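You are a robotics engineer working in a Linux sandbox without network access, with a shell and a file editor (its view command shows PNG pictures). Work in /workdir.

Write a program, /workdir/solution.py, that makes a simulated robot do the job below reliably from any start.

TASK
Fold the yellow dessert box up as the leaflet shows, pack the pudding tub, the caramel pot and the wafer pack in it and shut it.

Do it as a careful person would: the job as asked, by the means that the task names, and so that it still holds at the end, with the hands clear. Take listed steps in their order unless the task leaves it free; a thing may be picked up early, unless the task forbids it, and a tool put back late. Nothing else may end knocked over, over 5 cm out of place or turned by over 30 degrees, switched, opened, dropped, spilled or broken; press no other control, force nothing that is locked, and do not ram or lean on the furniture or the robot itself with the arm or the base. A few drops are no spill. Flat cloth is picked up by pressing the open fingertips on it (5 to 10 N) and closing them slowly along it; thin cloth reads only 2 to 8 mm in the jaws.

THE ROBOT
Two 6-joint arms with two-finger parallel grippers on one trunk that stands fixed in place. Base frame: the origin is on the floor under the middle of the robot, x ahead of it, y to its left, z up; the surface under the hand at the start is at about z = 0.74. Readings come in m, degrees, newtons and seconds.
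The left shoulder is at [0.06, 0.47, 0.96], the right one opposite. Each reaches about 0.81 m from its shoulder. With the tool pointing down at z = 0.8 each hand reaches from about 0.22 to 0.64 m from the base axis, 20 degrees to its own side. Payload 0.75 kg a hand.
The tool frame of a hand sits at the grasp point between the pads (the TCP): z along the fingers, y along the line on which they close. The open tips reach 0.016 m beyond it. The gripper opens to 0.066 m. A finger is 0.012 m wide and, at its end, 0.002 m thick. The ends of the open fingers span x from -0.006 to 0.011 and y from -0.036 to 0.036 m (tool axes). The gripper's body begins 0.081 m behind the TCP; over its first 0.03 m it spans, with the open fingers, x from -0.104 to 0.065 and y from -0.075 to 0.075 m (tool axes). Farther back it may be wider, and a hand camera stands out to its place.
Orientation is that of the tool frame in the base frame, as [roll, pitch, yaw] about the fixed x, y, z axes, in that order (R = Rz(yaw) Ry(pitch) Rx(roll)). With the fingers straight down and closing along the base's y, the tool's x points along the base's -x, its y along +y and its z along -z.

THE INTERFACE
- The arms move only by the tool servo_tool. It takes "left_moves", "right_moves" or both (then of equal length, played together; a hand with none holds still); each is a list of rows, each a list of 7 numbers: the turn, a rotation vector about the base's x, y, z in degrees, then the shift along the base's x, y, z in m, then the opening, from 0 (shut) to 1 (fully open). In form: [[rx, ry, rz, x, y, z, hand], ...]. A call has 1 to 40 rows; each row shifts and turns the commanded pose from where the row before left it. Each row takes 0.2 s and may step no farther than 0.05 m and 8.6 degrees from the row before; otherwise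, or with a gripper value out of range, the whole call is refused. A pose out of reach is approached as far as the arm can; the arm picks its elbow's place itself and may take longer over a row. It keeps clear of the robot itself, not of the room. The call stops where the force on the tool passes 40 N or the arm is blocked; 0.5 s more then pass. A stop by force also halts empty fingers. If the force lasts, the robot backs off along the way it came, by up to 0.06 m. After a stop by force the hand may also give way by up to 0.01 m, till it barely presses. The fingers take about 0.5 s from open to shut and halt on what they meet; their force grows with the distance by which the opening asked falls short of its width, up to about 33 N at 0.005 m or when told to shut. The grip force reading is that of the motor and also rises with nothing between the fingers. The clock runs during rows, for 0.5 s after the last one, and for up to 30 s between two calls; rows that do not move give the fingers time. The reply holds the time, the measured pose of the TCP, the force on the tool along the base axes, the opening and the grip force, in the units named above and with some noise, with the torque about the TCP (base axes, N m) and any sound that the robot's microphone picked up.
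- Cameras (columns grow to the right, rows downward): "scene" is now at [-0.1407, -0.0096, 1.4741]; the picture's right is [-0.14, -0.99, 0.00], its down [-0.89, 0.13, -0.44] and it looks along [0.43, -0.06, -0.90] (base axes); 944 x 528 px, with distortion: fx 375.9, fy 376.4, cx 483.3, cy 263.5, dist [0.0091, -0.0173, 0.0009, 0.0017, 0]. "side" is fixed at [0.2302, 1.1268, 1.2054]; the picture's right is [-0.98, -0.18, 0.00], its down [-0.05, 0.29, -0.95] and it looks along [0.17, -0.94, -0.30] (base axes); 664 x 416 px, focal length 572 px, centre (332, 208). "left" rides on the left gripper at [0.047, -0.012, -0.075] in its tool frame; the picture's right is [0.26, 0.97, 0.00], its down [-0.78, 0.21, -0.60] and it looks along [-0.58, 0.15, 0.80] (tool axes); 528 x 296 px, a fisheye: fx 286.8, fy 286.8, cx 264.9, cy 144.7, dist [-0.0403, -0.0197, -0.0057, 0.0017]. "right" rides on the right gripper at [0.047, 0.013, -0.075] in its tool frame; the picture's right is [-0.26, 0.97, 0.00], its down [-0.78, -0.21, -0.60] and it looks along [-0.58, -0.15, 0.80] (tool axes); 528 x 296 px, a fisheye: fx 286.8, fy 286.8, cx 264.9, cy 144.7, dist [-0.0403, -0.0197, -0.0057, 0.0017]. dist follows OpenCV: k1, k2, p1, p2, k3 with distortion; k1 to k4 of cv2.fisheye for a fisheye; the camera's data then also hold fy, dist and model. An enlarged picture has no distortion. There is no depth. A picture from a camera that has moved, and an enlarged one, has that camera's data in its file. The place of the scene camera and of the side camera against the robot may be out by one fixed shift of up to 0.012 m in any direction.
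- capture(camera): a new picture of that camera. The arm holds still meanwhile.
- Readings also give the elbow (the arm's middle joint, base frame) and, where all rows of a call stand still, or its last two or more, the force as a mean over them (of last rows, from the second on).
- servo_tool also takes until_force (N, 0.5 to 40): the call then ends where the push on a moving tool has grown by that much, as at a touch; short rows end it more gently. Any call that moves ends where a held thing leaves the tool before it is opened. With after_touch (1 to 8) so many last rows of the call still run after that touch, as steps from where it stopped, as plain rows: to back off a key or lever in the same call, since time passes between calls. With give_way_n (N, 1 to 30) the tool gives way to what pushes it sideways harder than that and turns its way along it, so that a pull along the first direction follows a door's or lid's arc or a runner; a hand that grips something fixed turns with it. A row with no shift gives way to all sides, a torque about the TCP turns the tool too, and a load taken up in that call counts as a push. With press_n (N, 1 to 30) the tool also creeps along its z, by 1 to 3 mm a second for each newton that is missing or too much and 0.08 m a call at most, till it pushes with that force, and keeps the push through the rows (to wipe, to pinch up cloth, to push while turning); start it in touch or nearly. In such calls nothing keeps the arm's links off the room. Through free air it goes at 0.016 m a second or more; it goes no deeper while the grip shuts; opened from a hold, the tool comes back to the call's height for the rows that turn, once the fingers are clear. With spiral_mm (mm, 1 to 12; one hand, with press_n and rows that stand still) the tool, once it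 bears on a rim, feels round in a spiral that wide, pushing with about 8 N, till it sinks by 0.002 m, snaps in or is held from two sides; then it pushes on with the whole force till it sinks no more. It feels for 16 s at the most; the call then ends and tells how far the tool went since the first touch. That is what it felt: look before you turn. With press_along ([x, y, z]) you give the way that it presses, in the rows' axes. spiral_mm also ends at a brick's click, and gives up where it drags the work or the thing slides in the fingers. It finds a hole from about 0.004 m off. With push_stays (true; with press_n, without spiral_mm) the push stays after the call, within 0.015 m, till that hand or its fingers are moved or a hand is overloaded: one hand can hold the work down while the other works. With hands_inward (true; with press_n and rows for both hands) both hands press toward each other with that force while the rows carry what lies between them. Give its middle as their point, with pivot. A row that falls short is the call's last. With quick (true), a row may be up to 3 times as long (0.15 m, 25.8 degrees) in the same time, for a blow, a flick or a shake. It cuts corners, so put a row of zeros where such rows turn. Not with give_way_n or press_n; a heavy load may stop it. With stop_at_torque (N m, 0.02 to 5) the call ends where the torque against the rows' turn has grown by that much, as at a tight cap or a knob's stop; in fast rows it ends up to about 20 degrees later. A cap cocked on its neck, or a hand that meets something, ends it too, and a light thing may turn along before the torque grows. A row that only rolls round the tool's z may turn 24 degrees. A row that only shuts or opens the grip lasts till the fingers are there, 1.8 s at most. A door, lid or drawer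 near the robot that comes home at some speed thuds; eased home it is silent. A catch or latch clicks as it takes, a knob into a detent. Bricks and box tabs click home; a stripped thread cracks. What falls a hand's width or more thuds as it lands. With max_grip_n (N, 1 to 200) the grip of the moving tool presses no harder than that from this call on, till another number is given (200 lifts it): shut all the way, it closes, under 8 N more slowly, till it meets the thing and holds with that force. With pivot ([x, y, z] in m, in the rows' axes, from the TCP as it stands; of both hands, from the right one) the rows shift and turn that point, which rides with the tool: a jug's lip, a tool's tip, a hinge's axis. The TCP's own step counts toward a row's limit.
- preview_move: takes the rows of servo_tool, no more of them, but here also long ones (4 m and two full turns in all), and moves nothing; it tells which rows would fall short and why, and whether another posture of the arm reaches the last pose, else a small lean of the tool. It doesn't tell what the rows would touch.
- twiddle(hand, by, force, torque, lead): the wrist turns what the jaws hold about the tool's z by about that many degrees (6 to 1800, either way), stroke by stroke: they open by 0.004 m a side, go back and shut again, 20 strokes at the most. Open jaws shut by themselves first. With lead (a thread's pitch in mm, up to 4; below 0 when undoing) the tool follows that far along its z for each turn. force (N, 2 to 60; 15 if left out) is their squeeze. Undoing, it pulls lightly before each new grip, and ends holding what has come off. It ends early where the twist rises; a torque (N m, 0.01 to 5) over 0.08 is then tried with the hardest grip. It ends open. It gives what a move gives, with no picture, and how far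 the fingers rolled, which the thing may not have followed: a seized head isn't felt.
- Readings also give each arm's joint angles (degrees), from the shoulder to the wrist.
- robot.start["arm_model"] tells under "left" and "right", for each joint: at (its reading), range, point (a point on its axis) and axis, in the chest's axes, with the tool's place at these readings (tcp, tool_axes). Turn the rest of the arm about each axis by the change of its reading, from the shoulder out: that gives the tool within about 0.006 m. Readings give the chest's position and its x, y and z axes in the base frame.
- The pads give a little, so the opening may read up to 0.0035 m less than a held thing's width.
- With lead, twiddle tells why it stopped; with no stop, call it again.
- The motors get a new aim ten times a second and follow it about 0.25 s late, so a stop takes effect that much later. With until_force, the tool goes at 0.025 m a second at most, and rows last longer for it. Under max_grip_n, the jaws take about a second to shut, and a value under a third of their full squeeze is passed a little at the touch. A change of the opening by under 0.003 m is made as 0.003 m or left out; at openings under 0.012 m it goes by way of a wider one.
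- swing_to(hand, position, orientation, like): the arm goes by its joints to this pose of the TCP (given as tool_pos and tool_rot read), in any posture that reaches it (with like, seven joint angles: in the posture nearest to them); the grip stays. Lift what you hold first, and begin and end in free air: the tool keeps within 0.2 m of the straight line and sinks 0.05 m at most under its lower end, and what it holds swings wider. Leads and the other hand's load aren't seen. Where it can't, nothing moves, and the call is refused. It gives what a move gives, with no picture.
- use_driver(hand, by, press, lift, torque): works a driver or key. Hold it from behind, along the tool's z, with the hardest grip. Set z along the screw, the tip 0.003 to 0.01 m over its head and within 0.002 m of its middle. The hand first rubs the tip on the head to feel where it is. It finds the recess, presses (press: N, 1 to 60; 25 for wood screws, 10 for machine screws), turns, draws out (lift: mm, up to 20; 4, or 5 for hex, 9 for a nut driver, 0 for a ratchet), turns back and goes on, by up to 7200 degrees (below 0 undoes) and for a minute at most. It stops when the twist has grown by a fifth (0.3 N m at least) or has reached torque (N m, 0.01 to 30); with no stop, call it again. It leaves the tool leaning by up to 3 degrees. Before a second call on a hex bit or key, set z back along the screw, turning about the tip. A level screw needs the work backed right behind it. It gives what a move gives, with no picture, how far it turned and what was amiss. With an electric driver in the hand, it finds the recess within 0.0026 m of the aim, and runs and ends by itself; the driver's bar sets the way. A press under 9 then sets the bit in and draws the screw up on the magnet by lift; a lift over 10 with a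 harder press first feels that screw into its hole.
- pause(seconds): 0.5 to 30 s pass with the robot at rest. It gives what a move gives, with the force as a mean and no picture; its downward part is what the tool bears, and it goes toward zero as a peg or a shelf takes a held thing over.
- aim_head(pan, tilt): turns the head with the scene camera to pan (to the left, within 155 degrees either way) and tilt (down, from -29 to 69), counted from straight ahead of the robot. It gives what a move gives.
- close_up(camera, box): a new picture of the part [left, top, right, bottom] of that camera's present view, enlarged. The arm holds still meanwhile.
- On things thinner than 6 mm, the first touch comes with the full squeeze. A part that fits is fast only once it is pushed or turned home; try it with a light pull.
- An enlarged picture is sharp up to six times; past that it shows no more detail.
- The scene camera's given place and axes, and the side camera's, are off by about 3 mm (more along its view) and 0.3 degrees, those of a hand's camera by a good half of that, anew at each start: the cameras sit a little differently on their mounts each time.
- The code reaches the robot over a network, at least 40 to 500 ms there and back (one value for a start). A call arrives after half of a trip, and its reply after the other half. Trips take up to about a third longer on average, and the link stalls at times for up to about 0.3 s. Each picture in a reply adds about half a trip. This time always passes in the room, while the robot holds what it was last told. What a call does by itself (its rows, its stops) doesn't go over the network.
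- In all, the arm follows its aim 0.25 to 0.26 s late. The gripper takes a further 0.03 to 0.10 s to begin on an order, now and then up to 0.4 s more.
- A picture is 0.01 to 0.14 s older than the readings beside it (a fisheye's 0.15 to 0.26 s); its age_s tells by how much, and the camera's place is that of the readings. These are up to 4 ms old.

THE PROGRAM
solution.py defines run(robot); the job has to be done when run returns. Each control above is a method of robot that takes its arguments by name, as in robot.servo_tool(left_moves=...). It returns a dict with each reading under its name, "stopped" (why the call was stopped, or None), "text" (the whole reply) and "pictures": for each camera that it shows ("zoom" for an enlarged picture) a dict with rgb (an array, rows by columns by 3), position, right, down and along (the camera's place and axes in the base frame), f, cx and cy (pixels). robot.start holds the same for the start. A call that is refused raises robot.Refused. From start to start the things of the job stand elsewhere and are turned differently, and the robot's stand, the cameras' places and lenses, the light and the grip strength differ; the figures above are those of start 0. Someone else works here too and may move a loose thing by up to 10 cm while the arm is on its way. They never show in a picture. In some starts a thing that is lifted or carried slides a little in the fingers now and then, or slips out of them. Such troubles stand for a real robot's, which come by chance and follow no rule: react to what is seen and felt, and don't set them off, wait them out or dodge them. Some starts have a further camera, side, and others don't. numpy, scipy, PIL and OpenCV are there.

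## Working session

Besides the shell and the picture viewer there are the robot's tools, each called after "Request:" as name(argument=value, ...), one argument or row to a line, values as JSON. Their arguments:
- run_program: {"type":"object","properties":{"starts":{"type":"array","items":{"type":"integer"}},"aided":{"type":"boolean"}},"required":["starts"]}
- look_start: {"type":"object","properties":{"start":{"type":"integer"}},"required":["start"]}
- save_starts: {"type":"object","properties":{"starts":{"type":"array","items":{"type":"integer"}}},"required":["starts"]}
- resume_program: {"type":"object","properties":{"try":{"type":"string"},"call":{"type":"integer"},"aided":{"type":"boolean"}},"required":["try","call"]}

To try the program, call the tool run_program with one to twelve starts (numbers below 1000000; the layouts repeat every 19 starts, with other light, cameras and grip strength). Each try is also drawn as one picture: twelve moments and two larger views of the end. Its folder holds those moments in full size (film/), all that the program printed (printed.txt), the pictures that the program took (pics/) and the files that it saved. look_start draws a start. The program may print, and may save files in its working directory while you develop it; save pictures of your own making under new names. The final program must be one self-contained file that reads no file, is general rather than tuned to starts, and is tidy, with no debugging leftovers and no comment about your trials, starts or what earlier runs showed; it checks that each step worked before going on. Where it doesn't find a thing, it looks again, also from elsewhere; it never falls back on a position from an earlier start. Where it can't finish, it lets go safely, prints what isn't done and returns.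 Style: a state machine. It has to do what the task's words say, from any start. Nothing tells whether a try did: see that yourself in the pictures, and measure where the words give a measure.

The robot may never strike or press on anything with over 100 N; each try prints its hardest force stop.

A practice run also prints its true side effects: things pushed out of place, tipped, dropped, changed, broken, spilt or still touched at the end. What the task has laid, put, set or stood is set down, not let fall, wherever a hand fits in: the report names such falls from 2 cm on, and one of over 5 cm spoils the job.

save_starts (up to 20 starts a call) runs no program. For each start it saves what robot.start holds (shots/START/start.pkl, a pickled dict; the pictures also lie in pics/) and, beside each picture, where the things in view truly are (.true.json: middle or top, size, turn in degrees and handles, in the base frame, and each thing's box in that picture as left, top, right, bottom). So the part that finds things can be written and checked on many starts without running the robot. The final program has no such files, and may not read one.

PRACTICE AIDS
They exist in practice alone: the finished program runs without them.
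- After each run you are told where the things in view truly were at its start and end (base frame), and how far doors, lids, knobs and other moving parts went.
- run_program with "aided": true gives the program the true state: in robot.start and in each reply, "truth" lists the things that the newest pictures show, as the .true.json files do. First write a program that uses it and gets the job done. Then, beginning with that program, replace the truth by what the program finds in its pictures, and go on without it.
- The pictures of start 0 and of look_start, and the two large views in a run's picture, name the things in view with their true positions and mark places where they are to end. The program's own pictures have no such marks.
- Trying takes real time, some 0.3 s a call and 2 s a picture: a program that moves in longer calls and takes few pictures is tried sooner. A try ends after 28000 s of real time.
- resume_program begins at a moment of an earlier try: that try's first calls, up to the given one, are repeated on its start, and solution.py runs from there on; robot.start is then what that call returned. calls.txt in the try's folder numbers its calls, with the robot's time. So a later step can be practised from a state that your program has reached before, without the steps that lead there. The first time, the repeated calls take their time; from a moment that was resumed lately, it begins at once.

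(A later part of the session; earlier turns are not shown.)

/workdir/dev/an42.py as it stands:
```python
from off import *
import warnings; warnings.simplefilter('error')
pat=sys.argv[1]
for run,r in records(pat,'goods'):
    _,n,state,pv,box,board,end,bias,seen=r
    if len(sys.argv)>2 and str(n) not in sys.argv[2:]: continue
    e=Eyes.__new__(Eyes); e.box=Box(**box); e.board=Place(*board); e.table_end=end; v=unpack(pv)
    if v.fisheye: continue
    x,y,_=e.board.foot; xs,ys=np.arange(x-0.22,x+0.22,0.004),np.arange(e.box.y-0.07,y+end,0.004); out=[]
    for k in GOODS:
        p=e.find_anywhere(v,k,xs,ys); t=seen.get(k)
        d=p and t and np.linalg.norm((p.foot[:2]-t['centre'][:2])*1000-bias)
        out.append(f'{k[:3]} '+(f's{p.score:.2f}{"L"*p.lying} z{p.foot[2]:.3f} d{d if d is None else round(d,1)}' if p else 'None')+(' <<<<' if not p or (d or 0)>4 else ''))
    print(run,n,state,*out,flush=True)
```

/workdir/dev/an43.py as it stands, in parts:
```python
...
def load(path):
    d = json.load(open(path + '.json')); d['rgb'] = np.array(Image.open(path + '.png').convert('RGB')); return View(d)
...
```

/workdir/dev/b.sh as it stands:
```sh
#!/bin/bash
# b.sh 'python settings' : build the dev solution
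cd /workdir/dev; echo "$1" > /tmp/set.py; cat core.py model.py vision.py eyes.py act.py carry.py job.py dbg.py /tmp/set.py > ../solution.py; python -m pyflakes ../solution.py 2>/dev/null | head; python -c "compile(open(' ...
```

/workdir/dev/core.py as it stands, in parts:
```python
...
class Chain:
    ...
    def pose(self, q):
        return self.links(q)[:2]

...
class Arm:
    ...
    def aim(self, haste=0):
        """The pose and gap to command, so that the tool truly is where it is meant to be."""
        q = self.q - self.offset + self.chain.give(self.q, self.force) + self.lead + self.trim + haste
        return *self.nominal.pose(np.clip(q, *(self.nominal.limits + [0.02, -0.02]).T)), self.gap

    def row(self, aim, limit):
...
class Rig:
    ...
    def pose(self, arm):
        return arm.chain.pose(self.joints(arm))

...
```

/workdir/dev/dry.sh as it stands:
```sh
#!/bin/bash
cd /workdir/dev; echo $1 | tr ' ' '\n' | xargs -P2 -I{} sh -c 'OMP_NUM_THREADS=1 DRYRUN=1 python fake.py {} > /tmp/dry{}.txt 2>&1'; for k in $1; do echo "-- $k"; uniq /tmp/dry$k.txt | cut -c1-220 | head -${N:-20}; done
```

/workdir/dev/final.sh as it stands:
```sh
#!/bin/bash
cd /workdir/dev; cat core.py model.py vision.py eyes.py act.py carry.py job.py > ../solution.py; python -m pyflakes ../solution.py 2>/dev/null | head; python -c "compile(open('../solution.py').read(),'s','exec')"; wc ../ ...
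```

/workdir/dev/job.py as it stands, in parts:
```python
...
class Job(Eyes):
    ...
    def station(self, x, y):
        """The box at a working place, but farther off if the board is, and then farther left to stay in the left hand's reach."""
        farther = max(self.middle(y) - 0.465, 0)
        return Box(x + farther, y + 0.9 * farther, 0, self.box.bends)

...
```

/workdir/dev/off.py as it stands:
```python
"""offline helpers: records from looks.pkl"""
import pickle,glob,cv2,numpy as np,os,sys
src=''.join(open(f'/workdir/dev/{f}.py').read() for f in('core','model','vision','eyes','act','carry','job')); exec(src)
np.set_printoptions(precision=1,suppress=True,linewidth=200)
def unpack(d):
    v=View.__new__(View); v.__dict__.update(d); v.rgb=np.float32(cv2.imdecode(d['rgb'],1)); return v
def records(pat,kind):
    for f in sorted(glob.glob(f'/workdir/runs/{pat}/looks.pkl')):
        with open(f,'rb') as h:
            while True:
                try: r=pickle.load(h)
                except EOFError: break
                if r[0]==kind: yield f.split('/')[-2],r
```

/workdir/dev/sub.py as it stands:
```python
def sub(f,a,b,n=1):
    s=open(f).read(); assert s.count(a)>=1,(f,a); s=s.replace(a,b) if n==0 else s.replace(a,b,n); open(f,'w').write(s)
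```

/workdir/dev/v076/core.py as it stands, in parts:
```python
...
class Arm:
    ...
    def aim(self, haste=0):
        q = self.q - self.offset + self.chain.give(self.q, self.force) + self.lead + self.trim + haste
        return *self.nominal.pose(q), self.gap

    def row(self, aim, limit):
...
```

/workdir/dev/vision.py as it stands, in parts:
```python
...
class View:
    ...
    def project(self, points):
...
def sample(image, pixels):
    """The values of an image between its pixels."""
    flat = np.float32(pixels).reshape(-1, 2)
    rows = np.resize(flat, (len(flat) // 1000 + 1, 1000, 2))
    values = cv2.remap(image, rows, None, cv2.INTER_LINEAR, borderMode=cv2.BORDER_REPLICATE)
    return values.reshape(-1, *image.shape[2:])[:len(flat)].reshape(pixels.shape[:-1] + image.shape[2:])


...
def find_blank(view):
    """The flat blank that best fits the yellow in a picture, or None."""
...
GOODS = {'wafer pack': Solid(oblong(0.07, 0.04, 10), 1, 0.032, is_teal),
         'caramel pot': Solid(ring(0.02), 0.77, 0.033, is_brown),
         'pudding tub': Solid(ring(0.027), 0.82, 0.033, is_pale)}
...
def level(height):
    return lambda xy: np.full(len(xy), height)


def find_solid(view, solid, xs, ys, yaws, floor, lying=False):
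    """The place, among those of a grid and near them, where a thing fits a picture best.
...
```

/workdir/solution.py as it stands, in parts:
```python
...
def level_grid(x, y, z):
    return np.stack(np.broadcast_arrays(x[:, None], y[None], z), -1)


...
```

```bash
cd /workdir/dev; cp final_v1.txt ../solution.py; cat > /tmp/e.py <<'EOF'
from sub import sub
sub('core.py', """        return *self.nominal.pose(q), self.gap
""", """        return *self.nominal.pose(np.clip(q, *(self.nominal.limits + [0.02, -0.02]).T)), self.gap
""")
EOF
grep -c "0.02, -0.02" core.py || PYTHONPATH=. python /tmp/e.py; grep -n "0.02, -0.02" core.py; grep -n "is_brown" -A2 vision.py | head -4; grep -c packing_station job.py
cat > an44.py <<'EOF'
from an43 import *
import warnings; warnings.simplefilter('error')
bad=[];S={k:[] for k in GOODS}
for f in sorted(glob.glob('../shots/*/pics/000_scene.png')):
    v=load(f[:-4]); T={t['name']:t for t in json.load(open(f[:-4]+'.true.json'))['things']}; st=f.split('/')[2]
    b=find_blank(v); t=T['yellow dessert box']
    if not b or np.hypot(b.x-t['centre'][0],b.y-t['centre'][1])>0.025: print(st,'blank',b and (b.x,b.y,b.yaw),t['centre'])
    for k,s in GOODS.items():
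        if k not in T: continue
        c=np.array(T[k]['centre']); scale=v.f[0]/np.linalg.norm(c-v.p)
        col=cv2.GaussianBlur(np.float32(s.coloured(v.rgb)),(0,0),0.007*scale)
        m=sample(col,v.project(level_grid(c[0]+np.arange(-.008,.009,.004),c[1]+np.arange(-.008,.009,.004),c[2]))).max(); S[k].append(m)
        if m<0.5: print(st,k,round(float(m),2))
for k in S: print(k,np.round(np.percentile(S[k],[0,5,50]),2).tolist())
EOF
python an44.py
```

```text
0
193:        return *self.nominal.pose(np.clip(q, *(self.nominal.limits + [0.02, -0.02]).T)), self.gap
265:def is_brown(rgb):
266-    return (2 * rgb[..., 1] < rgb[..., 0] + rgb[..., 2]) & (rgb[..., 0] > 1.6 * rgb[..., 2] + 4)
267-
--
6
wafer pack [0.56, 0.84, 0.96]
caramel pot [0.84, 0.93, 0.98]
pudding tub [0.98, 0.99, 1.0]Exception ignored in: <_io.FileIO name='../shots/0/pics/000_scene.json' mode='rb' closefd=True>
Traceback (most recent call last):
  File "/workdir/dev/an43.py", line 5, in load
    d = json.load(open(path + '.json')); d['rgb'] = np.array(Image.open(path + '.png').convert('RGB')); return View(d)
ResourceWarning: unclosed file <_io.TextIOWrapper name='../shots/0/pics/000_scene.json' mode='r' encoding='UTF-8'>
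Exception ignored in: <_io.FileIO name='../shots/0/pics/000_scene.true.json' mode='rb' closefd=True>
Traceback (most recent call last):
  File "/workdir/dev/an44.py", line 5, in <module>
    v=load(f[:-4]); T={t['name']:t for t in json.load(open(f[:-4]+'.true.json'))['things']}; st=f.split('/')[2]
ResourceWarning: unclosed file <_io.TextIOWrapper name='../shots/0/pics/000_scene.true.json' mode='r' encoding='UTF-8'>
Exception ignored in: <_io.FileIO name='../shots/1/pics/000_scene.json' mode='rb' closefd=True>
Traceback (most recent call last):
  File "/workdir/dev/an43.py", line 5, in load
    d = json.load(open(path + '.json')); d['rgb'] = np.array(Image.open(path + '.png').convert('RGB')); return View(d)
ResourceWarning: unclosed file <_io.TextIOWrapper name='../shots/1/pics/000_scene.json' mode='r' encoding='UTF-8'>
Exception ignored in: <_io.FileIO name='../shots/1/pics/000_scene.true.json' mode='rb' closefd=True>
Traceback (most recent call last):
  File "/workdir/dev/an44.py", line 5, in <module>
    v=load(f[:-4]); T={t['name']:t for t in json.load(open(f[:-4]+'.true.json'))['things']}; st=f.split('/')[2]
ResourceWarning: unclosed file <_io.TextIOWrapper name='../shots/1/pics/000_scene.true.json' mode='r' encoding='UTF-8'>
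Exception ignored in: <_io.FileIO name='../shots/10/pics/000_scene.json' mode='rb' closefd=True>
Traceback (most recent call last):
  File "/workdir/dev/an43.py", line 5, in load
    d = json.load(open(path + '.json')); d['rgb'] = np.array(Image.open(path + '.png').convert('RGB')); return View(d)
ResourceWarning: unclosed file <_io.TextIOWrapper name='../shots/10/pics/000_scene.json' mode='r' encoding='UTF-8'>
Exception ignored in: <_io.FileIO name='../shots/10/pics/000_scene.true.json' mode='rb' closefd=True>
Traceback (most recent call last):
  File "/workdir/dev/an44.py", line 5, in <module>
    v=load(f[:-4]); T={t['name']:t for t in json.load(open(f[:-4]+'.true.json'))['things']}; st=f.split('/')[2]
ResourceWarning: unclosed file <_io.TextIOWrapper name='../shots/10/pics/000_scene.true.json' mode='r' encoding='UTF-8'>
Exception ignored in: <_io.FileIO name='../shots/11/pics/000_scene.json' mode='rb' closefd=True>
Traceback (most recent call last):
  File "/workdir/dev/an43.py", line 5, in load
    d = json.load(open(path + '.json')); d['rgb'] = np.array(Image.open(path + '.png').convert('RGB')); return View(d)
ResourceWarning: unclosed file <_io.TextIOWrapper name='../shots/11/pics/000_scene.json' mode='r' encoding='UTF-8'>
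Exception ignored in: <_io.FileIO name='../shots/11/pics/000_scene.true.json' mode='rb' closefd=True>
Traceback (most recent call last):
  File "/workdir/dev/an44.py", line 5, in <module>
    v=load(f[:-4]); T={t['name']:t for t in json.load(open(f[:-4]+'.true.json'))['things']}; st=f.split('/')[2]
ResourceWarning: unclosed file <_io.TextIOWrapper name='../shots/11/pics/000_scene.true.json' mode='r' encoding='UTF-8'>
Exception ignored in: <_io.FileIO name='../shots/12/pics/000_scene.json' mode='rb' closefd=True>
Traceback (most recent call last):
  File "/workdir/dev/an43.py", line 5, in load
    d = json.load(open(path + '.json')); d['rgb'] = np.array(Image.open(path + '.png').convert('RGB')); return View(d)
ResourceWarning: unclosed file <_io.TextIOWrapper name='../shots/12/pics/000_scene.json' mode='r' encoding='UTF-8'>
Exception ignored in: <_io.FileIO name='../shots/12/pics/000_scene.true.json' mode='rb' closefd=True>
Traceback (most recent call last):
  File "/workdir/dev/an44.py", line 5, in <module>
    v=load(f[:-4]); T={t['name']:t for t in json.load(open(f[:-4]+'.true.json'))['things']}; st=f.split('/')[2]
ResourceWarning: unclosed file <_io.TextIOWrapper name='../shots/12/pics/000_scene.true.json' mode='r' encoding='UTF-8'>
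Exception ignored in: <_io.FileIO name='../shots/13/pics/000_scene.json' mode='rb' closefd=True>
Traceback (most recent call last):
  File "/workdir/dev/an43.py", line 5, in load
    d = json.load(open(path + '.json')); d['rgb'] = np.array(Image.open(path + '.png').convert('RGB')); return View(d)
ResourceWarning: unclosed file <_io.TextIOWrapper name='../shots/13/pics/000_scene.json' mode='r' encoding='UTF-8'>
Exception ignored in: <_io.FileIO name='../shots/13/pics/000_scene.true.json' mode='rb' closefd=True>
Traceback (most recent call last):
  File "/workdir/dev/an44.py", line 5, in <module>
    v=load(f[:-4]); T={t['name']:t for t in json.load(open(f[:-4]+'.true.json'))['things']}; st=f.split('/')[2]
ResourceWarning: unclosed file <_io.TextIOWrapper name='../shots/13/pics/000_scene.true.json' mode='r' encoding='UTF-8'>
Exception ignored in: <_io.FileIO name='../shots/14/pics/000_scene.json' mode='rb' closefd=True>
Traceback (most recent call last):
  File "/workdir/dev/an43.py", line 5, in load
    d = json.load(open(path + '.json')); d['rgb'] = np.array(Image.open(path + '.png').convert('RGB')); return View(d)
ResourceWarning: unclosed file <_io.TextIOWrapper name='../shots/14/pics/000_scene.json' mode='r' encoding='UTF-8'>
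Exception ignored in: <_io.FileIO name='../shots/14/pics/000_scene.true.json' mode='rb' closefd=True>
Traceback (most recent call last):
  File "/workdir/dev/an44.py", line 5, in <module>
    v=load(f[:-4]); T={t['name']:t for t in json.load(open(f[:-4]+'.true.json'))['things']}; st=f.split('/')[2]
ResourceWarning: unclosed file <_io.TextIOWrapper name='../shots/14/pics/000_scene.true.json' mode='r' encoding='UTF-8'>
Exception ignored in: <_io.FileIO name='../shots/15/pics/000_scene.json' mode='rb' closefd=True>
Traceback (most recent call last):
  File "/workdir/dev/an43.py", line 5, in load
    d = json.load(open(path + '.json')); d['rgb'] = np.array(Image.open(path + '.png').convert('RGB')); return View(d)
ResourceWarning: unclosed file <_io.TextIOWrapper name='../shots/15/pics/000_scene.json' mode='r' encoding='UTF-8'>
Exception ignored in: <_io.FileIO name='../shots/15/pics/000_scene.true.json' mode='rb' closefd=True>
Traceback (most recent call last):
  File "/workdir/dev/an44.py", line 5, in <module>
    v=load(f[:-4]); T={t['name']:t for t in json.load(open(f[:-4]+'.true.json'))['things']}; st=f.split('/')[2]
ResourceWarning: unclosed file <_io.TextIOWrapper name='../shots/15/pics/000_scene.true.json' mode='r' encoding='UTF-8'>
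Exception ignored in: <_io.FileIO name='../shots/16/pics/000_scene.json' mode='rb' closefd=True>
Traceback (most recent call last):
  File "/workdir/dev/an43.py", line 5, in load
    d = json.load(open(path + '.json')); d['rgb'] = np.array(Image.open(path + '.png').convert('RGB')); return View(d)
ResourceWarning: unclosed file <_io.TextIOWrapper name='../shots/16/pics/000_scene.json' mode='r' encoding='UTF-8'>
Exception ignored in: <_io.FileIO name='../shots/16/pics/000_scene.true.json' mode='rb' closefd=True>
Traceback (most recent call last):
  File "/workdir/dev/an44.py", line 5, in <module>
    v=load(f[:-4]); T={t['name']:t for t in json.load(open(f[:-4]+'.true.json'))['things']}; st=f.split('/')[2]
ResourceWarning: unclosed file <_io.TextIOWrapper name='../shots/16/pics/000_scene.true.json' mode='r' encoding='UTF-8'>
Exception ignored in: <_io.FileIO name='../shots/17/pics/000_scene.json' mode='rb' closefd=True>
Traceback (most recent call last):
  File "/workdir/dev/an43.py", line 5, in load
    d = json.load(open(path + '.json')); d['rgb'] = np.array(Image.open(path + '.png').convert('RGB')); return View(d)
ResourceWarning: unclosed file <_io.TextIOWrapper name='../shots/17/pics/000_scene.json' mode='r' encoding='UTF-8'>
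Exception ignored in: <_io.FileIO name='../shots/17/pics/000_scene.true.json' mode='rb' closefd=True>
Traceback (most recent call last):
  File "/workdir/dev/an44.py", line 5, in <module>
    v=load(f[:-4]); T={t['name']:t for t in json.load(open(f[:-4]+'.true.json'))['things']}; st=f.split('/')[2]
ResourceWarning: unclosed file <_io.TextIOWrapper name='../shots/17/pics/000_scene.true.json' mode='r' encoding='UTF-8'>
Exception ignored in: <_io.FileIO name='../shots/18/pics/000_scene.json' mode='rb' closefd=True>
Traceback (most recent call last):
  File "/workdir/dev/an43.py", line 5, in load
    d = json.load(open(path + '.json')); d['rgb'] = np.array(Image.open(path + '.png').convert('RGB')); return View(d)
ResourceWarning: unclosed file <_io.TextIOWrapper name='../shots/18/pics/000_scene.json' mode='r' encoding='UTF-8'>
Exception ignored in: <_io.FileIO name='../shots/18/pics/000_scene.true.json' mode='rb' closefd=True>
Traceback (most recent call last):
  File "/workdir/dev/an44.py", line 5, in <module>
    v=load(f[:-4]); T={t['name']:t for t in json.load(open(f[:-4]+'.true.json'))['things']}; st=f.split('/')[2]
ResourceWarning: unclosed file <_io.TextIOWrapper name='../shots/18/pics/000_scene.true.json' mode='r' encoding='UTF-8'>
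Exception ignored in: <_io.FileIO name='../shots/2/pics/000_scene.json' mode='rb' closefd=True>
Traceback (most recent call last):
  File "/workdir/dev/an43.py", line 5, in load
    d = json.load(open(path + '.json')); d['rgb'] = np.array(Image.open(path + '.png').convert('RGB')); return View(d)
ResourceWarning: unclosed file <_io.TextIOWrapper name='../shots/2/pics/000_scene.json' mode='r' encoding='UTF-8'>
Exception ignored in: <_io.FileIO name='../shots/2/pics/000_scene.true.json' mode='rb' closefd=True>
Traceback (most recent call last):
  File "/workdir/dev/an44.py", line 5, in <module>
    v=load(f[:-4]); T={t['name']:t for t in json.load(open(f[:-4]+'.true.json'))['things']}; st=f.split('/')[2]
ResourceWarning: unclosed file <_io.TextIOWrapper name='../shots/2/pics/000_scene.true.json' mode='r' encoding='UTF-8'>
Exception ignored in: <_io.FileIO name='../shots/3/pics/000_scene.json' mode='rb' closefd=True>
Traceback (most recent call last):
  File "/workdir/dev/an43.py", line 5, in load
    d = json.load(open(path + '.json')); d['rgb'] = np.array(Image.open(path + '.png').convert('RGB')); return View(d)
ResourceWarning: unclosed file <_io.TextIOWrapper name='../shots/3/pics/000_scene.json' mode='r' encoding='UTF-8'>
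Exception ignored in: <_io.FileIO name='../shots/3/pics/000_scene.true.json' mode='rb' closefd=True>
Traceback (most recent call last):
  File "/workdir/dev/an44.py", line 5, in <module>
    v=load(f[:-4]); T={t['name']:t for t in json.load(open(f[:-4]+'.true.json'))['things']}; st=f.split('/')[2]
ResourceWarning: unclosed file <_io.TextIOWrapper name='../shots/3/pics/000_scene.true.json' mode='r' encoding='UTF-8'>
Exception ignored in: <_io.FileIO name='../shots/4/pics/000_scene.json' mode='rb' closefd=True>
Traceback (most recent call last):
  File "/workdir/dev/an43.py", line 5, in load
    d = json.load(open(path + '.json')); d['rgb'] = np.array(Image.open(path + '.png').convert('RGB')); return View(d)
ResourceWarning: unclosed file <_io.TextIOWrapper name='../shots/4/pics/000_scene.json' mode='r' encoding='UTF-8'>
Exception ignored in: <_io.FileIO name='../shots/4/pics/000_scene.true.json' mode='rb' closefd=True>
Traceback (most recent call last):
  File "/workdir/dev/an44.py", line 5, in <module>
    v=load(f[:-4]); T={t['name']:t for t in json.load(open(f[:-4]+'.true.json'))['things']}; st=f.split('/')[2]
ResourceWarning: unclosed file <_io.TextIOWrapper name='../shots/4/pics/000_scene.true.json' mode='r' encoding='UTF-8'>
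Exception ignored in: <_io.FileIO name='../shots/5/pics/000_scene.json' mode='rb' closefd=True>
Traceback (most recent call last):
  File "/workdir/dev/an43.py", line 5, in load
    d = json.load(open(path + '.json')); d['rgb'] = np.array(Image.open(path + '.png').convert('RGB')); return View(d)
ResourceWarning: unclosed file <_io.TextIOWrapper name='../shots/5/pics/000_scene.json' mode='r' encoding='UTF-8'>
Exception ignored in: <_io.FileIO name='../shots/5/pics/000_scene.true.json' mode='rb' closefd=True>
Traceback (most recent call last):
  File "/workdir/dev/an44.py", line 5, in <module>
    v=load(f[:-4]); T={t['name']:t for t in json.load(open(f[:-4]+'.true.json'))['things']}; st=f.split('/')[2]
ResourceWarning: unclosed file <_io.TextIOWrapper name='../shots/5/pics/000_scene.true.json' mode='r' encoding='UTF-8'>
Exception ignored in: <_io.FileIO name='../shots/5000/pics/000_scene.json' mode='rb' closefd=True>
Traceback (most recent call last):
  File "/workdir/dev/an43.py", line 5, in load
    d = json.load(open(path + '.json')); d['rgb'] = np.array(Image.open(path + '.png').convert('RGB')); return View(d)
ResourceWarning: unclosed file <_io.TextIOWrapper name='../shots/5000/pics/000_scene.json' mode='r' encoding='UTF-8'>
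Exception ignored in: <_io.FileIO name='../shots/5000/pics/000_scene.true.json' mode='rb' closefd=True>
Traceback (most recent call last):
  File "/workdir/dev/an44.py", line 5, in <module>
    v=load(f[:-4]); T={t['name']:t for t in json.load(open(f[:-4]+'.true.json'))['things']}; st=f.split('/')[2]
ResourceWarning: unclosed file <_io.TextIOWrapper name='../shots/5000/pics/000_scene.true.json' mode='r' encoding='UTF-8'>
Exception ignored in: <_io.FileIO name='../shots/5001/pics/000_scene.json' mode='rb' closefd=True>
Traceback (most recent call last):
  File "/workdir/dev/an43.py", line 5, in load
    d = json.load(open(path + '.json')); d['rgb'] = np.array(Image.open(path + '.png').convert('RGB')); return View(d)
ResourceWarning: unclosed file <_io.TextIOWrapper name='../shots/5001/pics/000_scene.json' mode='r' encoding='UTF-8'>
Exception ignored in: <_io.FileIO name='../shots/5001/pics/000_scene.true.json' mode='rb' closefd=True>
Traceback (most recent call last):
  File "/workdir/dev/an44.py", line 5, in <module>
    v=load(f[:-4]); T={t['name']:t for t in json.load(open(f[:-4]+'.true.json'))['things']}; st=f.split('/')[2]
ResourceWarning: unclosed file <_io.TextIOWrapper name='../shots/5001/pics/000_scene.true.json' mode='r' encoding='UTF-8'>
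Exception ignored in: <_io.FileIO name='../shots/5002/pics/000_scene.json' mode='rb' closefd=True>
Traceback (most recent call last):
  File "/workdir/dev/an43.py", line 5, in load
    d = json.load(open(path + '.json')); d['rgb'] = np.array(Image.open(path + '.png').convert('RGB')); return View(d)
ResourceWarning: unclosed file <_io.TextIOWrapper name='../shots/5002/pics/000_scene.json' mode='r' encoding='UTF-8'>
Exception ignored in: <_io.FileIO name='../shots/5002/pics/000_scene.true.json' mode='rb' closefd=True>
Traceback (most recent call last):
  File "/workdir/dev/an44.py", line 5, in <module>
    v=load(f[:-4]); T={t['name']:t for t in json.load(open(f[:-4]+'.true.json'))['things']}; st=f.split('/')[2]
< truncated lines 180-615 >
...mode='r' encoding='UTF-8'>
Exception ignored in: <_io.FileIO name='../shots/5046/pics/000_scene.true.json' mode='rb' closefd=True>
Traceback (most recent call last):
  File "/workdir/dev/an44.py", line 5, in <module>
    v=load(f[:-4]); T={t['name']:t for t in json.load(open(f[:-4]+'.true.json'))['things']}; st=f.split('/')[2]
ResourceWarning: unclosed file <_io.TextIOWrapper name='../shots/5046/pics/000_scene.true.json' mode='r' encoding='UTF-8'>
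Exception ignored in: <_io.FileIO name='../shots/5047/pics/000_scene.json' mode='rb' closefd=True>
Traceback (most recent call last):
  File "/workdir/dev/an43.py", line 5, in load
    d = json.load(open(path + '.json')); d['rgb'] = np.array(Image.open(path + '.png').convert('RGB')); return View(d)
ResourceWarning: unclosed file <_io.TextIOWrapper name='../shots/5047/pics/000_scene.json' mode='r' encoding='UTF-8'>
Exception ignored in: <_io.FileIO name='../shots/5047/pics/000_scene.true.json' mode='rb' closefd=True>
Traceback (most recent call last):
  File "/workdir/dev/an44.py", line 5, in <module>
    v=load(f[:-4]); T={t['name']:t for t in json.load(open(f[:-4]+'.true.json'))['things']}; st=f.split('/')[2]
ResourceWarning: unclosed file <_io.TextIOWrapper name='../shots/5047/pics/000_scene.true.json' mode='r' encoding='UTF-8'>
Exception ignored in: <_io.FileIO name='../shots/5048/pics/000_scene.json' mode='rb' closefd=True>
Traceback (most recent call last):
  File "/workdir/dev/an43.py", line 5, in load
    d = json.load(open(path + '.json')); d['rgb'] = np.array(Image.open(path + '.png').convert('RGB')); return View(d)
ResourceWarning: unclosed file <_io.TextIOWrapper name='../shots/5048/pics/000_scene.json' mode='r' encoding='UTF-8'>
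Exception ignored in: <_io.FileIO name='../shots/5048/pics/000_scene.true.json' mode='rb' closefd=True>
Traceback (most recent call last):
  File "/workdir/dev/an44.py", line 5, in <module>
    v=load(f[:-4]); T={t['name']:t for t in json.load(open(f[:-4]+'.true.json'))['things']}; st=f.split('/')[2]
ResourceWarning: unclosed file <_io.TextIOWrapper name='../shots/5048/pics/000_scene.true.json' mode='r' encoding='UTF-8'>
Exception ignored in: <_io.FileIO name='../shots/5049/pics/000_scene.json' mode='rb' closefd=True>
Traceback (most recent call last):
  File "/workdir/dev/an43.py", line 5, in load
    d = json.load(open(path + '.json')); d['rgb'] = np.array(Image.open(path + '.png').convert('RGB')); return View(d)
ResourceWarning: unclosed file <_io.TextIOWrapper name='../shots/5049/pics/000_scene.json' mode='r' encoding='UTF-8'>
Exception ignored in: <_io.FileIO name='../shots/5049/pics/000_scene.true.json' mode='rb' closefd=True>
Traceback (most recent call last):
  File "/workdir/dev/an44.py", line 5, in <module>
    v=load(f[:-4]); T={t['name']:t for t in json.load(open(f[:-4]+'.true.json'))['things']}; st=f.split('/')[2]
ResourceWarning: unclosed file <_io.TextIOWrapper name='../shots/5049/pics/000_scene.true.json' mode='r' encoding='UTF-8'>
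Exception ignored in: <_io.FileIO name='../shots/5050/pics/000_scene.json' mode='rb' closefd=True>
Traceback (most recent call last):
  File "/workdir/dev/an43.py", line 5, in load
    d = json.load(open(path + '.json')); d['rgb'] = np.array(Image.open(path + '.png').convert('RGB')); return View(d)
ResourceWarning: unclosed file <_io.TextIOWrapper name='../shots/5050/pics/000_scene.json' mode='r' encoding='UTF-8'>
Exception ignored in: <_io.FileIO name='../shots/5050/pics/000_scene.true.json' mode='rb' closefd=True>
Traceback (most recent call last):
  File "/workdir/dev/an44.py", line 5, in <module>
    v=load(f[:-4]); T={t['name']:t for t in json.load(open(f[:-4]+'.true.json'))['things']}; st=f.split('/')[2]
ResourceWarning: unclosed file <_io.TextIOWrapper name='../shots/5050/pics/000_scene.true.json' mode='r' encoding='UTF-8'>
Exception ignored in: <_io.FileIO name='../shots/5051/pics/000_scene.json' mode='rb' closefd=True>
Traceback (most recent call last):
  File "/workdir/dev/an43.py", line 5, in load
    d = json.load(open(path + '.json')); d['rgb'] = np.array(Image.open(path + '.png').convert('RGB')); return View(d)
ResourceWarning: unclosed file <_io.TextIOWrapper name='../shots/5051/pics/000_scene.json' mode='r' encoding='UTF-8'>
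Exception ignored in: <_io.FileIO name='../shots/5051/pics/000_scene.true.json' mode='rb' closefd=True>
Traceback (most recent call last):
  File "/workdir/dev/an44.py", line 5, in <module>
    v=load(f[:-4]); T={t['name']:t for t in json.load(open(f[:-4]+'.true.json'))['things']}; st=f.split('/')[2]
ResourceWarning: unclosed file <_io.TextIOWrapper name='../shots/5051/pics/000_scene.true.json' mode='r' encoding='UTF-8'>
Exception ignored in: <_io.FileIO name='../shots/5052/pics/000_scene.json' mode='rb' closefd=True>
Traceback (most recent call last):
  File "/workdir/dev/an43.py", line 5, in load
    d = json.load(open(path + '.json')); d['rgb'] = np.array(Image.open(path + '.png').convert('RGB')); return View(d)
ResourceWarning: unclosed file <_io.TextIOWrapper name='../shots/5052/pics/000_scene.json' mode='r' encoding='UTF-8'>
Exception ignored in: <_io.FileIO name='../shots/5052/pics/000_scene.true.json' mode='rb' closefd=True>
Traceback (most recent call last):
  File "/workdir/dev/an44.py", line 5, in <module>
    v=load(f[:-4]); T={t['name']:t for t in json.load(open(f[:-4]+'.true.json'))['things']}; st=f.split('/')[2]
ResourceWarning: unclosed file <_io.TextIOWrapper name='../shots/5052/pics/000_scene.true.json' mode='r' encoding='UTF-8'>
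Exception ignored in: <_io.FileIO name='../shots/5053/pics/000_scene.json' mode='rb' closefd=True>
Traceback (most recent call last):
  File "/workdir/dev/an43.py", line 5, in load
    d = json.load(open(path + '.json')); d['rgb'] = np.array(Image.open(path + '.png').convert('RGB')); return View(d)
ResourceWarning: unclosed file <_io.TextIOWrapper name='../shots/5053/pics/000_scene.json' mode='r' encoding='UTF-8'>
Exception ignored in: <_io.FileIO name='../shots/5053/pics/000_scene.true.json' mode='rb' closefd=True>
Traceback (most recent call last):
  File "/workdir/dev/an44.py", line 5, in <module>
    v=load(f[:-4]); T={t['name']:t for t in json.load(open(f[:-4]+'.true.json'))['things']}; st=f.split('/')[2]
ResourceWarning: unclosed file <_io.TextIOWrapper name='../shots/5053/pics/000_scene.true.json' mode='r' encoding='UTF-8'>
Exception ignored in: <_io.FileIO name='../shots/5054/pics/000_scene.json' mode='rb' closefd=True>
Traceback (most recent call last):
  File "/workdir/dev/an43.py", line 5, in load
    d = json.load(open(path + '.json')); d['rgb'] = np.array(Image.open(path + '.png').convert('RGB')); return View(d)
ResourceWarning: unclosed file <_io.TextIOWrapper name='../shots/5054/pics/000_scene.json' mode='r' encoding='UTF-8'>
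Exception ignored in: <_io.FileIO name='../shots/5054/pics/000_scene.true.json' mode='rb' closefd=True>
Traceback (most recent call last):
  File "/workdir/dev/an44.py", line 5, in <module>
    v=load(f[:-4]); T={t['name']:t for t in json.load(open(f[:-4]+'.true.json'))['things']}; st=f.split('/')[2]
ResourceWarning: unclosed file <_io.TextIOWrapper name='../shots/5054/pics/000_scene.true.json' mode='r' encoding='UTF-8'>
Exception ignored in: <_io.FileIO name='../shots/5055/pics/000_scene.json' mode='rb' closefd=True>
Traceback (most recent call last):
  File "/workdir/dev/an43.py", line 5, in load
    d = json.load(open(path + '.json')); d['rgb'] = np.array(Image.open(path + '.png').convert('RGB')); return View(d)
ResourceWarning: unclosed file <_io.TextIOWrapper name='../shots/5055/pics/000_scene.json' mode='r' encoding='UTF-8'>
Exception ignored in: <_io.FileIO name='../shots/5055/pics/000_scene.true.json' mode='rb' closefd=True>
Traceback (most recent call last):
  File "/workdir/dev/an44.py", line 5, in <module>
    v=load(f[:-4]); T={t['name']:t for t in json.load(open(f[:-4]+'.true.json'))['things']}; st=f.split('/')[2]
ResourceWarning: unclosed file <_io.TextIOWrapper name='../shots/5055/pics/000_scene.true.json' mode='r' encoding='UTF-8'>
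Exception ignored in: <_io.FileIO name='../shots/5056/pics/000_scene.json' mode='rb' closefd=True>
Traceback (most recent call last):
  File "/workdir/dev/an43.py", line 5, in load
    d = json.load(open(path + '.json')); d['rgb'] = np.array(Image.open(path + '.png').convert('RGB')); return View(d)
ResourceWarning: unclosed file <_io.TextIOWrapper name='../shots/5056/pics/000_scene.json' mode='r' encoding='UTF-8'>
Exception ignored in: <_io.FileIO name='../shots/5056/pics/000_scene.true.json' mode='rb' closefd=True>
Traceback (most recent call last):
  File "/workdir/dev/an44.py", line 5, in <module>
    v=load(f[:-4]); T={t['name']:t for t in json.load(open(f[:-4]+'.true.json'))['things']}; st=f.split('/')[2]
ResourceWarning: unclosed file <_io.TextIOWrapper name='../shots/5056/pics/000_scene.true.json' mode='r' encoding='UTF-8'>
Exception ignored in: <_io.FileIO name='../shots/5057/pics/000_scene.json' mode='rb' closefd=True>
Traceback (most recent call last):
  File "/workdir/dev/an43.py", line 5, in load
    d = json.load(open(path + '.json')); d['rgb'] = np.array(Image.open(path + '.png').convert('RGB')); return View(d)
ResourceWarning: unclosed file <_io.TextIOWrapper name='../shots/5057/pics/000_scene.json' mode='r' encoding='UTF-8'>
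Exception ignored in: <_io.FileIO name='../shots/5057/pics/000_scene.true.json' mode='rb' closefd=True>
Traceback (most recent call last):
  File "/workdir/dev/an44.py", line 5, in <module>
    v=load(f[:-4]); T={t['name']:t for t in json.load(open(f[:-4]+'.true.json'))['things']}; st=f.split('/')[2]
ResourceWarning: unclosed file <_io.TextIOWrapper name='../shots/5057/pics/000_scene.true.json' mode='r' encoding='UTF-8'>
Exception ignored in: <_io.FileIO name='../shots/5058/pics/000_scene.json' mode='rb' closefd=True>
Traceback (most recent call last):
  File "/workdir/dev/an43.py", line 5, in load
    d = json.load(open(path + '.json')); d['rgb'] = np.array(Image.open(path + '.png').convert('RGB')); return View(d)
ResourceWarning: unclosed file <_io.TextIOWrapper name='../shots/5058/pics/000_scene.json' mode='r' encoding='UTF-8'>
Exception ignored in: <_io.FileIO name='../shots/5058/pics/000_scene.true.json' mode='rb' closefd=True>
Traceback (most recent call last):
  File "/workdir/dev/an44.py", line 5, in <module>
    v=load(f[:-4]); T={t['name']:t for t in json.load(open(f[:-4]+'.true.json'))['things']}; st=f.split('/')[2]
ResourceWarning: unclosed file <_io.TextIOWrapper name='../shots/5058/pics/000_scene.true.json' mode='r' encoding='UTF-8'>
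Exception ignored in: <_io.FileIO name='../shots/5059/pics/000_scene.json' mode='rb' closefd=True>
Traceback (most recent call last):
  File "/workdir/dev/an43.py", line 5, in load
    d = json.load(open(path + '.json')); d['rgb'] = np.array(Image.open(path + '.png').convert('RGB')); return View(d)
ResourceWarning: unclosed file <_io.TextIOWrapper name='../shots/5059/pics/000_scene.json' mode='r' encoding='UTF-8'>
Exception ignored in: <_io.FileIO name='../shots/5059/pics/000_scene.true.json' mode='rb' closefd=True>
Traceback (most recent call last):
  File "/workdir/dev/an44.py", line 5, in <module>
    v=load(f[:-4]); T={t['name']:t for t in json.load(open(f[:-4]+'.true.json'))['things']}; st=f.split('/')[2]
ResourceWarning: unclosed file <_io.TextIOWrapper name='../shots/5059/pics/000_scene.true.json' mode='r' encoding='UTF-8'>
Exception ignored in: <_io.FileIO name='../shots/6/pics/000_scene.json' mode='rb' closefd=True>
Traceback (most recent call last):
  File "/workdir/dev/an43.py", line 5, in load
    d = json.load(open(path + '.json')); d['rgb'] = np.array(Image.open(path + '.png').convert('RGB')); return View(d)
ResourceWarning: unclosed file <_io.TextIOWrapper name='../shots/6/pics/000_scene.json' mode='r' encoding='UTF-8'>
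Exception ignored in: <_io.FileIO name='../shots/6/pics/000_scene.true.json' mode='rb' closefd=True>
Traceback (most recent call last):
  File "/workdir/dev/an44.py", line 5, in <module>
    v=load(f[:-4]); T={t['name']:t for t in json.load(open(f[:-4]+'.true.json'))['things']}; st=f.split('/')[2]
ResourceWarning: unclosed file <_io.TextIOWrapper name='../shots/6/pics/000_scene.true.json' mode='r' encoding='UTF-8'>
Exception ignored in: <_io.FileIO name='../shots/7/pics/000_scene.json' mode='rb' closefd=True>
Traceback (most recent call last):
  File "/workdir/dev/an43.py", line 5, in load
    d = json.load(open(path + '.json')); d['rgb'] = np.array(Image.open(path + '.png').convert('RGB')); return View(d)
ResourceWarning: unclosed file <_io.TextIOWrapper name='../shots/7/pics/000_scene.json' mode='r' encoding='UTF-8'>
Exception ignored in: <_io.FileIO name='../shots/7/pics/000_scene.true.json' mode='rb' closefd=True>
Traceback (most recent call last):
  File "/workdir/dev/an44.py", line 5, in <module>
    v=load(f[:-4]); T={t['name']:t for t in json.load(open(f[:-4]+'.true.json'))['things']}; st=f.split('/')[2]
ResourceWarning: unclosed file <_io.TextIOWrapper name='../shots/7/pics/000_scene.true.json' mode='r' encoding='UTF-8'>
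Exception ignored in: <_io.FileIO name='../shots/8/pics/000_scene.json' mode='rb' closefd=True>
Traceback (most recent call last):
  File "/workdir/dev/an43.py", line 5, in load
    d = json.load(open(path + '.json')); d['rgb'] = np.array(Image.open(path + '.png').convert('RGB')); return View(d)
ResourceWarning: unclosed file <_io.TextIOWrapper name='../shots/8/pics/000_scene.json' mode='r' encoding='UTF-8'>
Exception ignored in: <_io.FileIO name='../shots/8/pics/000_scene.true.json' mode='rb' closefd=True>
Traceback (most recent call last):
  File "/workdir/dev/an44.py", line 5, in <module>
    v=load(f[:-4]); T={t['name']:t for t in json.load(open(f[:-4]+'.true.json'))['things']}; st=f.split('/')[2]
ResourceWarning: unclosed file <_io.TextIOWrapper name='../shots/8/pics/000_scene.true.json' mode='r' encoding='UTF-8'>
Exception ignored in: <_io.FileIO name='../shots/9/pics/000_scene.json' mode='rb' closefd=True>
Traceback (most recent call last):
  File "/workdir/dev/an43.py", line 5, in load
    d = json.load(open(path + '.json')); d['rgb'] = np.array(Image.open(path + '.png').convert('RGB')); return View(d)
ResourceWarning: unclosed file <_io.TextIOWrapper name='../shots/9/pics/000_scene.json' mode='r' encoding='UTF-8'>
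Exception ignored in: <_io.FileIO name='../shots/9/pics/000_scene.true.json' mode='rb' closefd=True>
Traceback (most recent call last):
  File "/workdir/dev/an44.py", line 5, in <module>
    v=load(f[:-4]); T={t['name']:t for t in json.load(open(f[:-4]+'.true.json'))['things']}; st=f.split('/')[2]
ResourceWarning: unclosed file <_io.TextIOWrapper name='../shots/9/pics/000_scene.true.json' mode='r' encoding='UTF-8'>
```

```bash
cd /workdir/dev; sed -i '/simplefilter/d' an44.py an42.py
cat > /tmp/c.py <<'EOF'
import sys; sys.path.insert(0,'/workdir/dev')
from an43 import *
np.set_printoptions(precision=3)
xs, ys = 0.39 + np.arange(-0.072, 0.073, 0.004), -0.005 + np.arange(-0.048, 0.045, 0.004)
for n in '473','495','517','527':
    p=find_solid(load(f'../runs/081_start102/pics/{n}_zoom'), GOODS['caramel pot'], xs, ys, [0], level(0.759)); print(n,p.foot,round(p.score,2))
EOF
python /tmp/c.py 2>&1 | tail -5; (timeout 500 python an42.py '077*' > /tmp/a77.txt 2>&1 &  timeout 500 python an42.py '076*' > /tmp/a76.txt 2>&1; wait); cat /tmp/a7[67].txt | wc -l; grep -h "<<<<" /tmp/a7[67].txt | cut -c1-200 | tail -8
```

```text
473 None 0
495 [ 0.389 -0.023  0.759] 0.81
517 [ 0.39  -0.024  0.759] 0.58
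527 [ 0.39  -0.024  0.759] 0.59
134
```

```bash
cd /workdir/dev; ./b.sh "pass"; N=22 PH=45 ./dry.sh "0 12" 2>&1 | grep -v "HIT fold_wings"; ./final.sh; python unused.py 2>&1 | tail -3; cp ../solution.py final_v2.txt; md5sum ../solution.py; awk 'length>140' ../solution.py | wc -l
```

```text
-- 0
HIT shut_lid r:Fl=0@2,-87,75 r:L=0@2,-84,67 l:Fl=1@0,57,72
The box is folded, packed and shut.
done 381 {'seat the tabs': 2, 'fold wing -1': 2, 'fold wing 1': 2}
-- 12
HIT prime_side l:deck=-2@-120,29,12
HIT fold_sides r:deck=1@-118,-37,14
HIT shut_lid r:Fl=0@2,-87,75 r:L=0@2,-84,67 l:Fl=1@0,57,72
The box is folded, packed and shut.
done 424 {'clear space': 3, 'seat the tabs': 2, 'fold wing -1': 2, 'fold wing 1': 2}
 1930 12327 96718 ../solution.py
undefined set()
b9e7ebf17e4c23741ea5ebf585991c7e  ../solution.py
0
```

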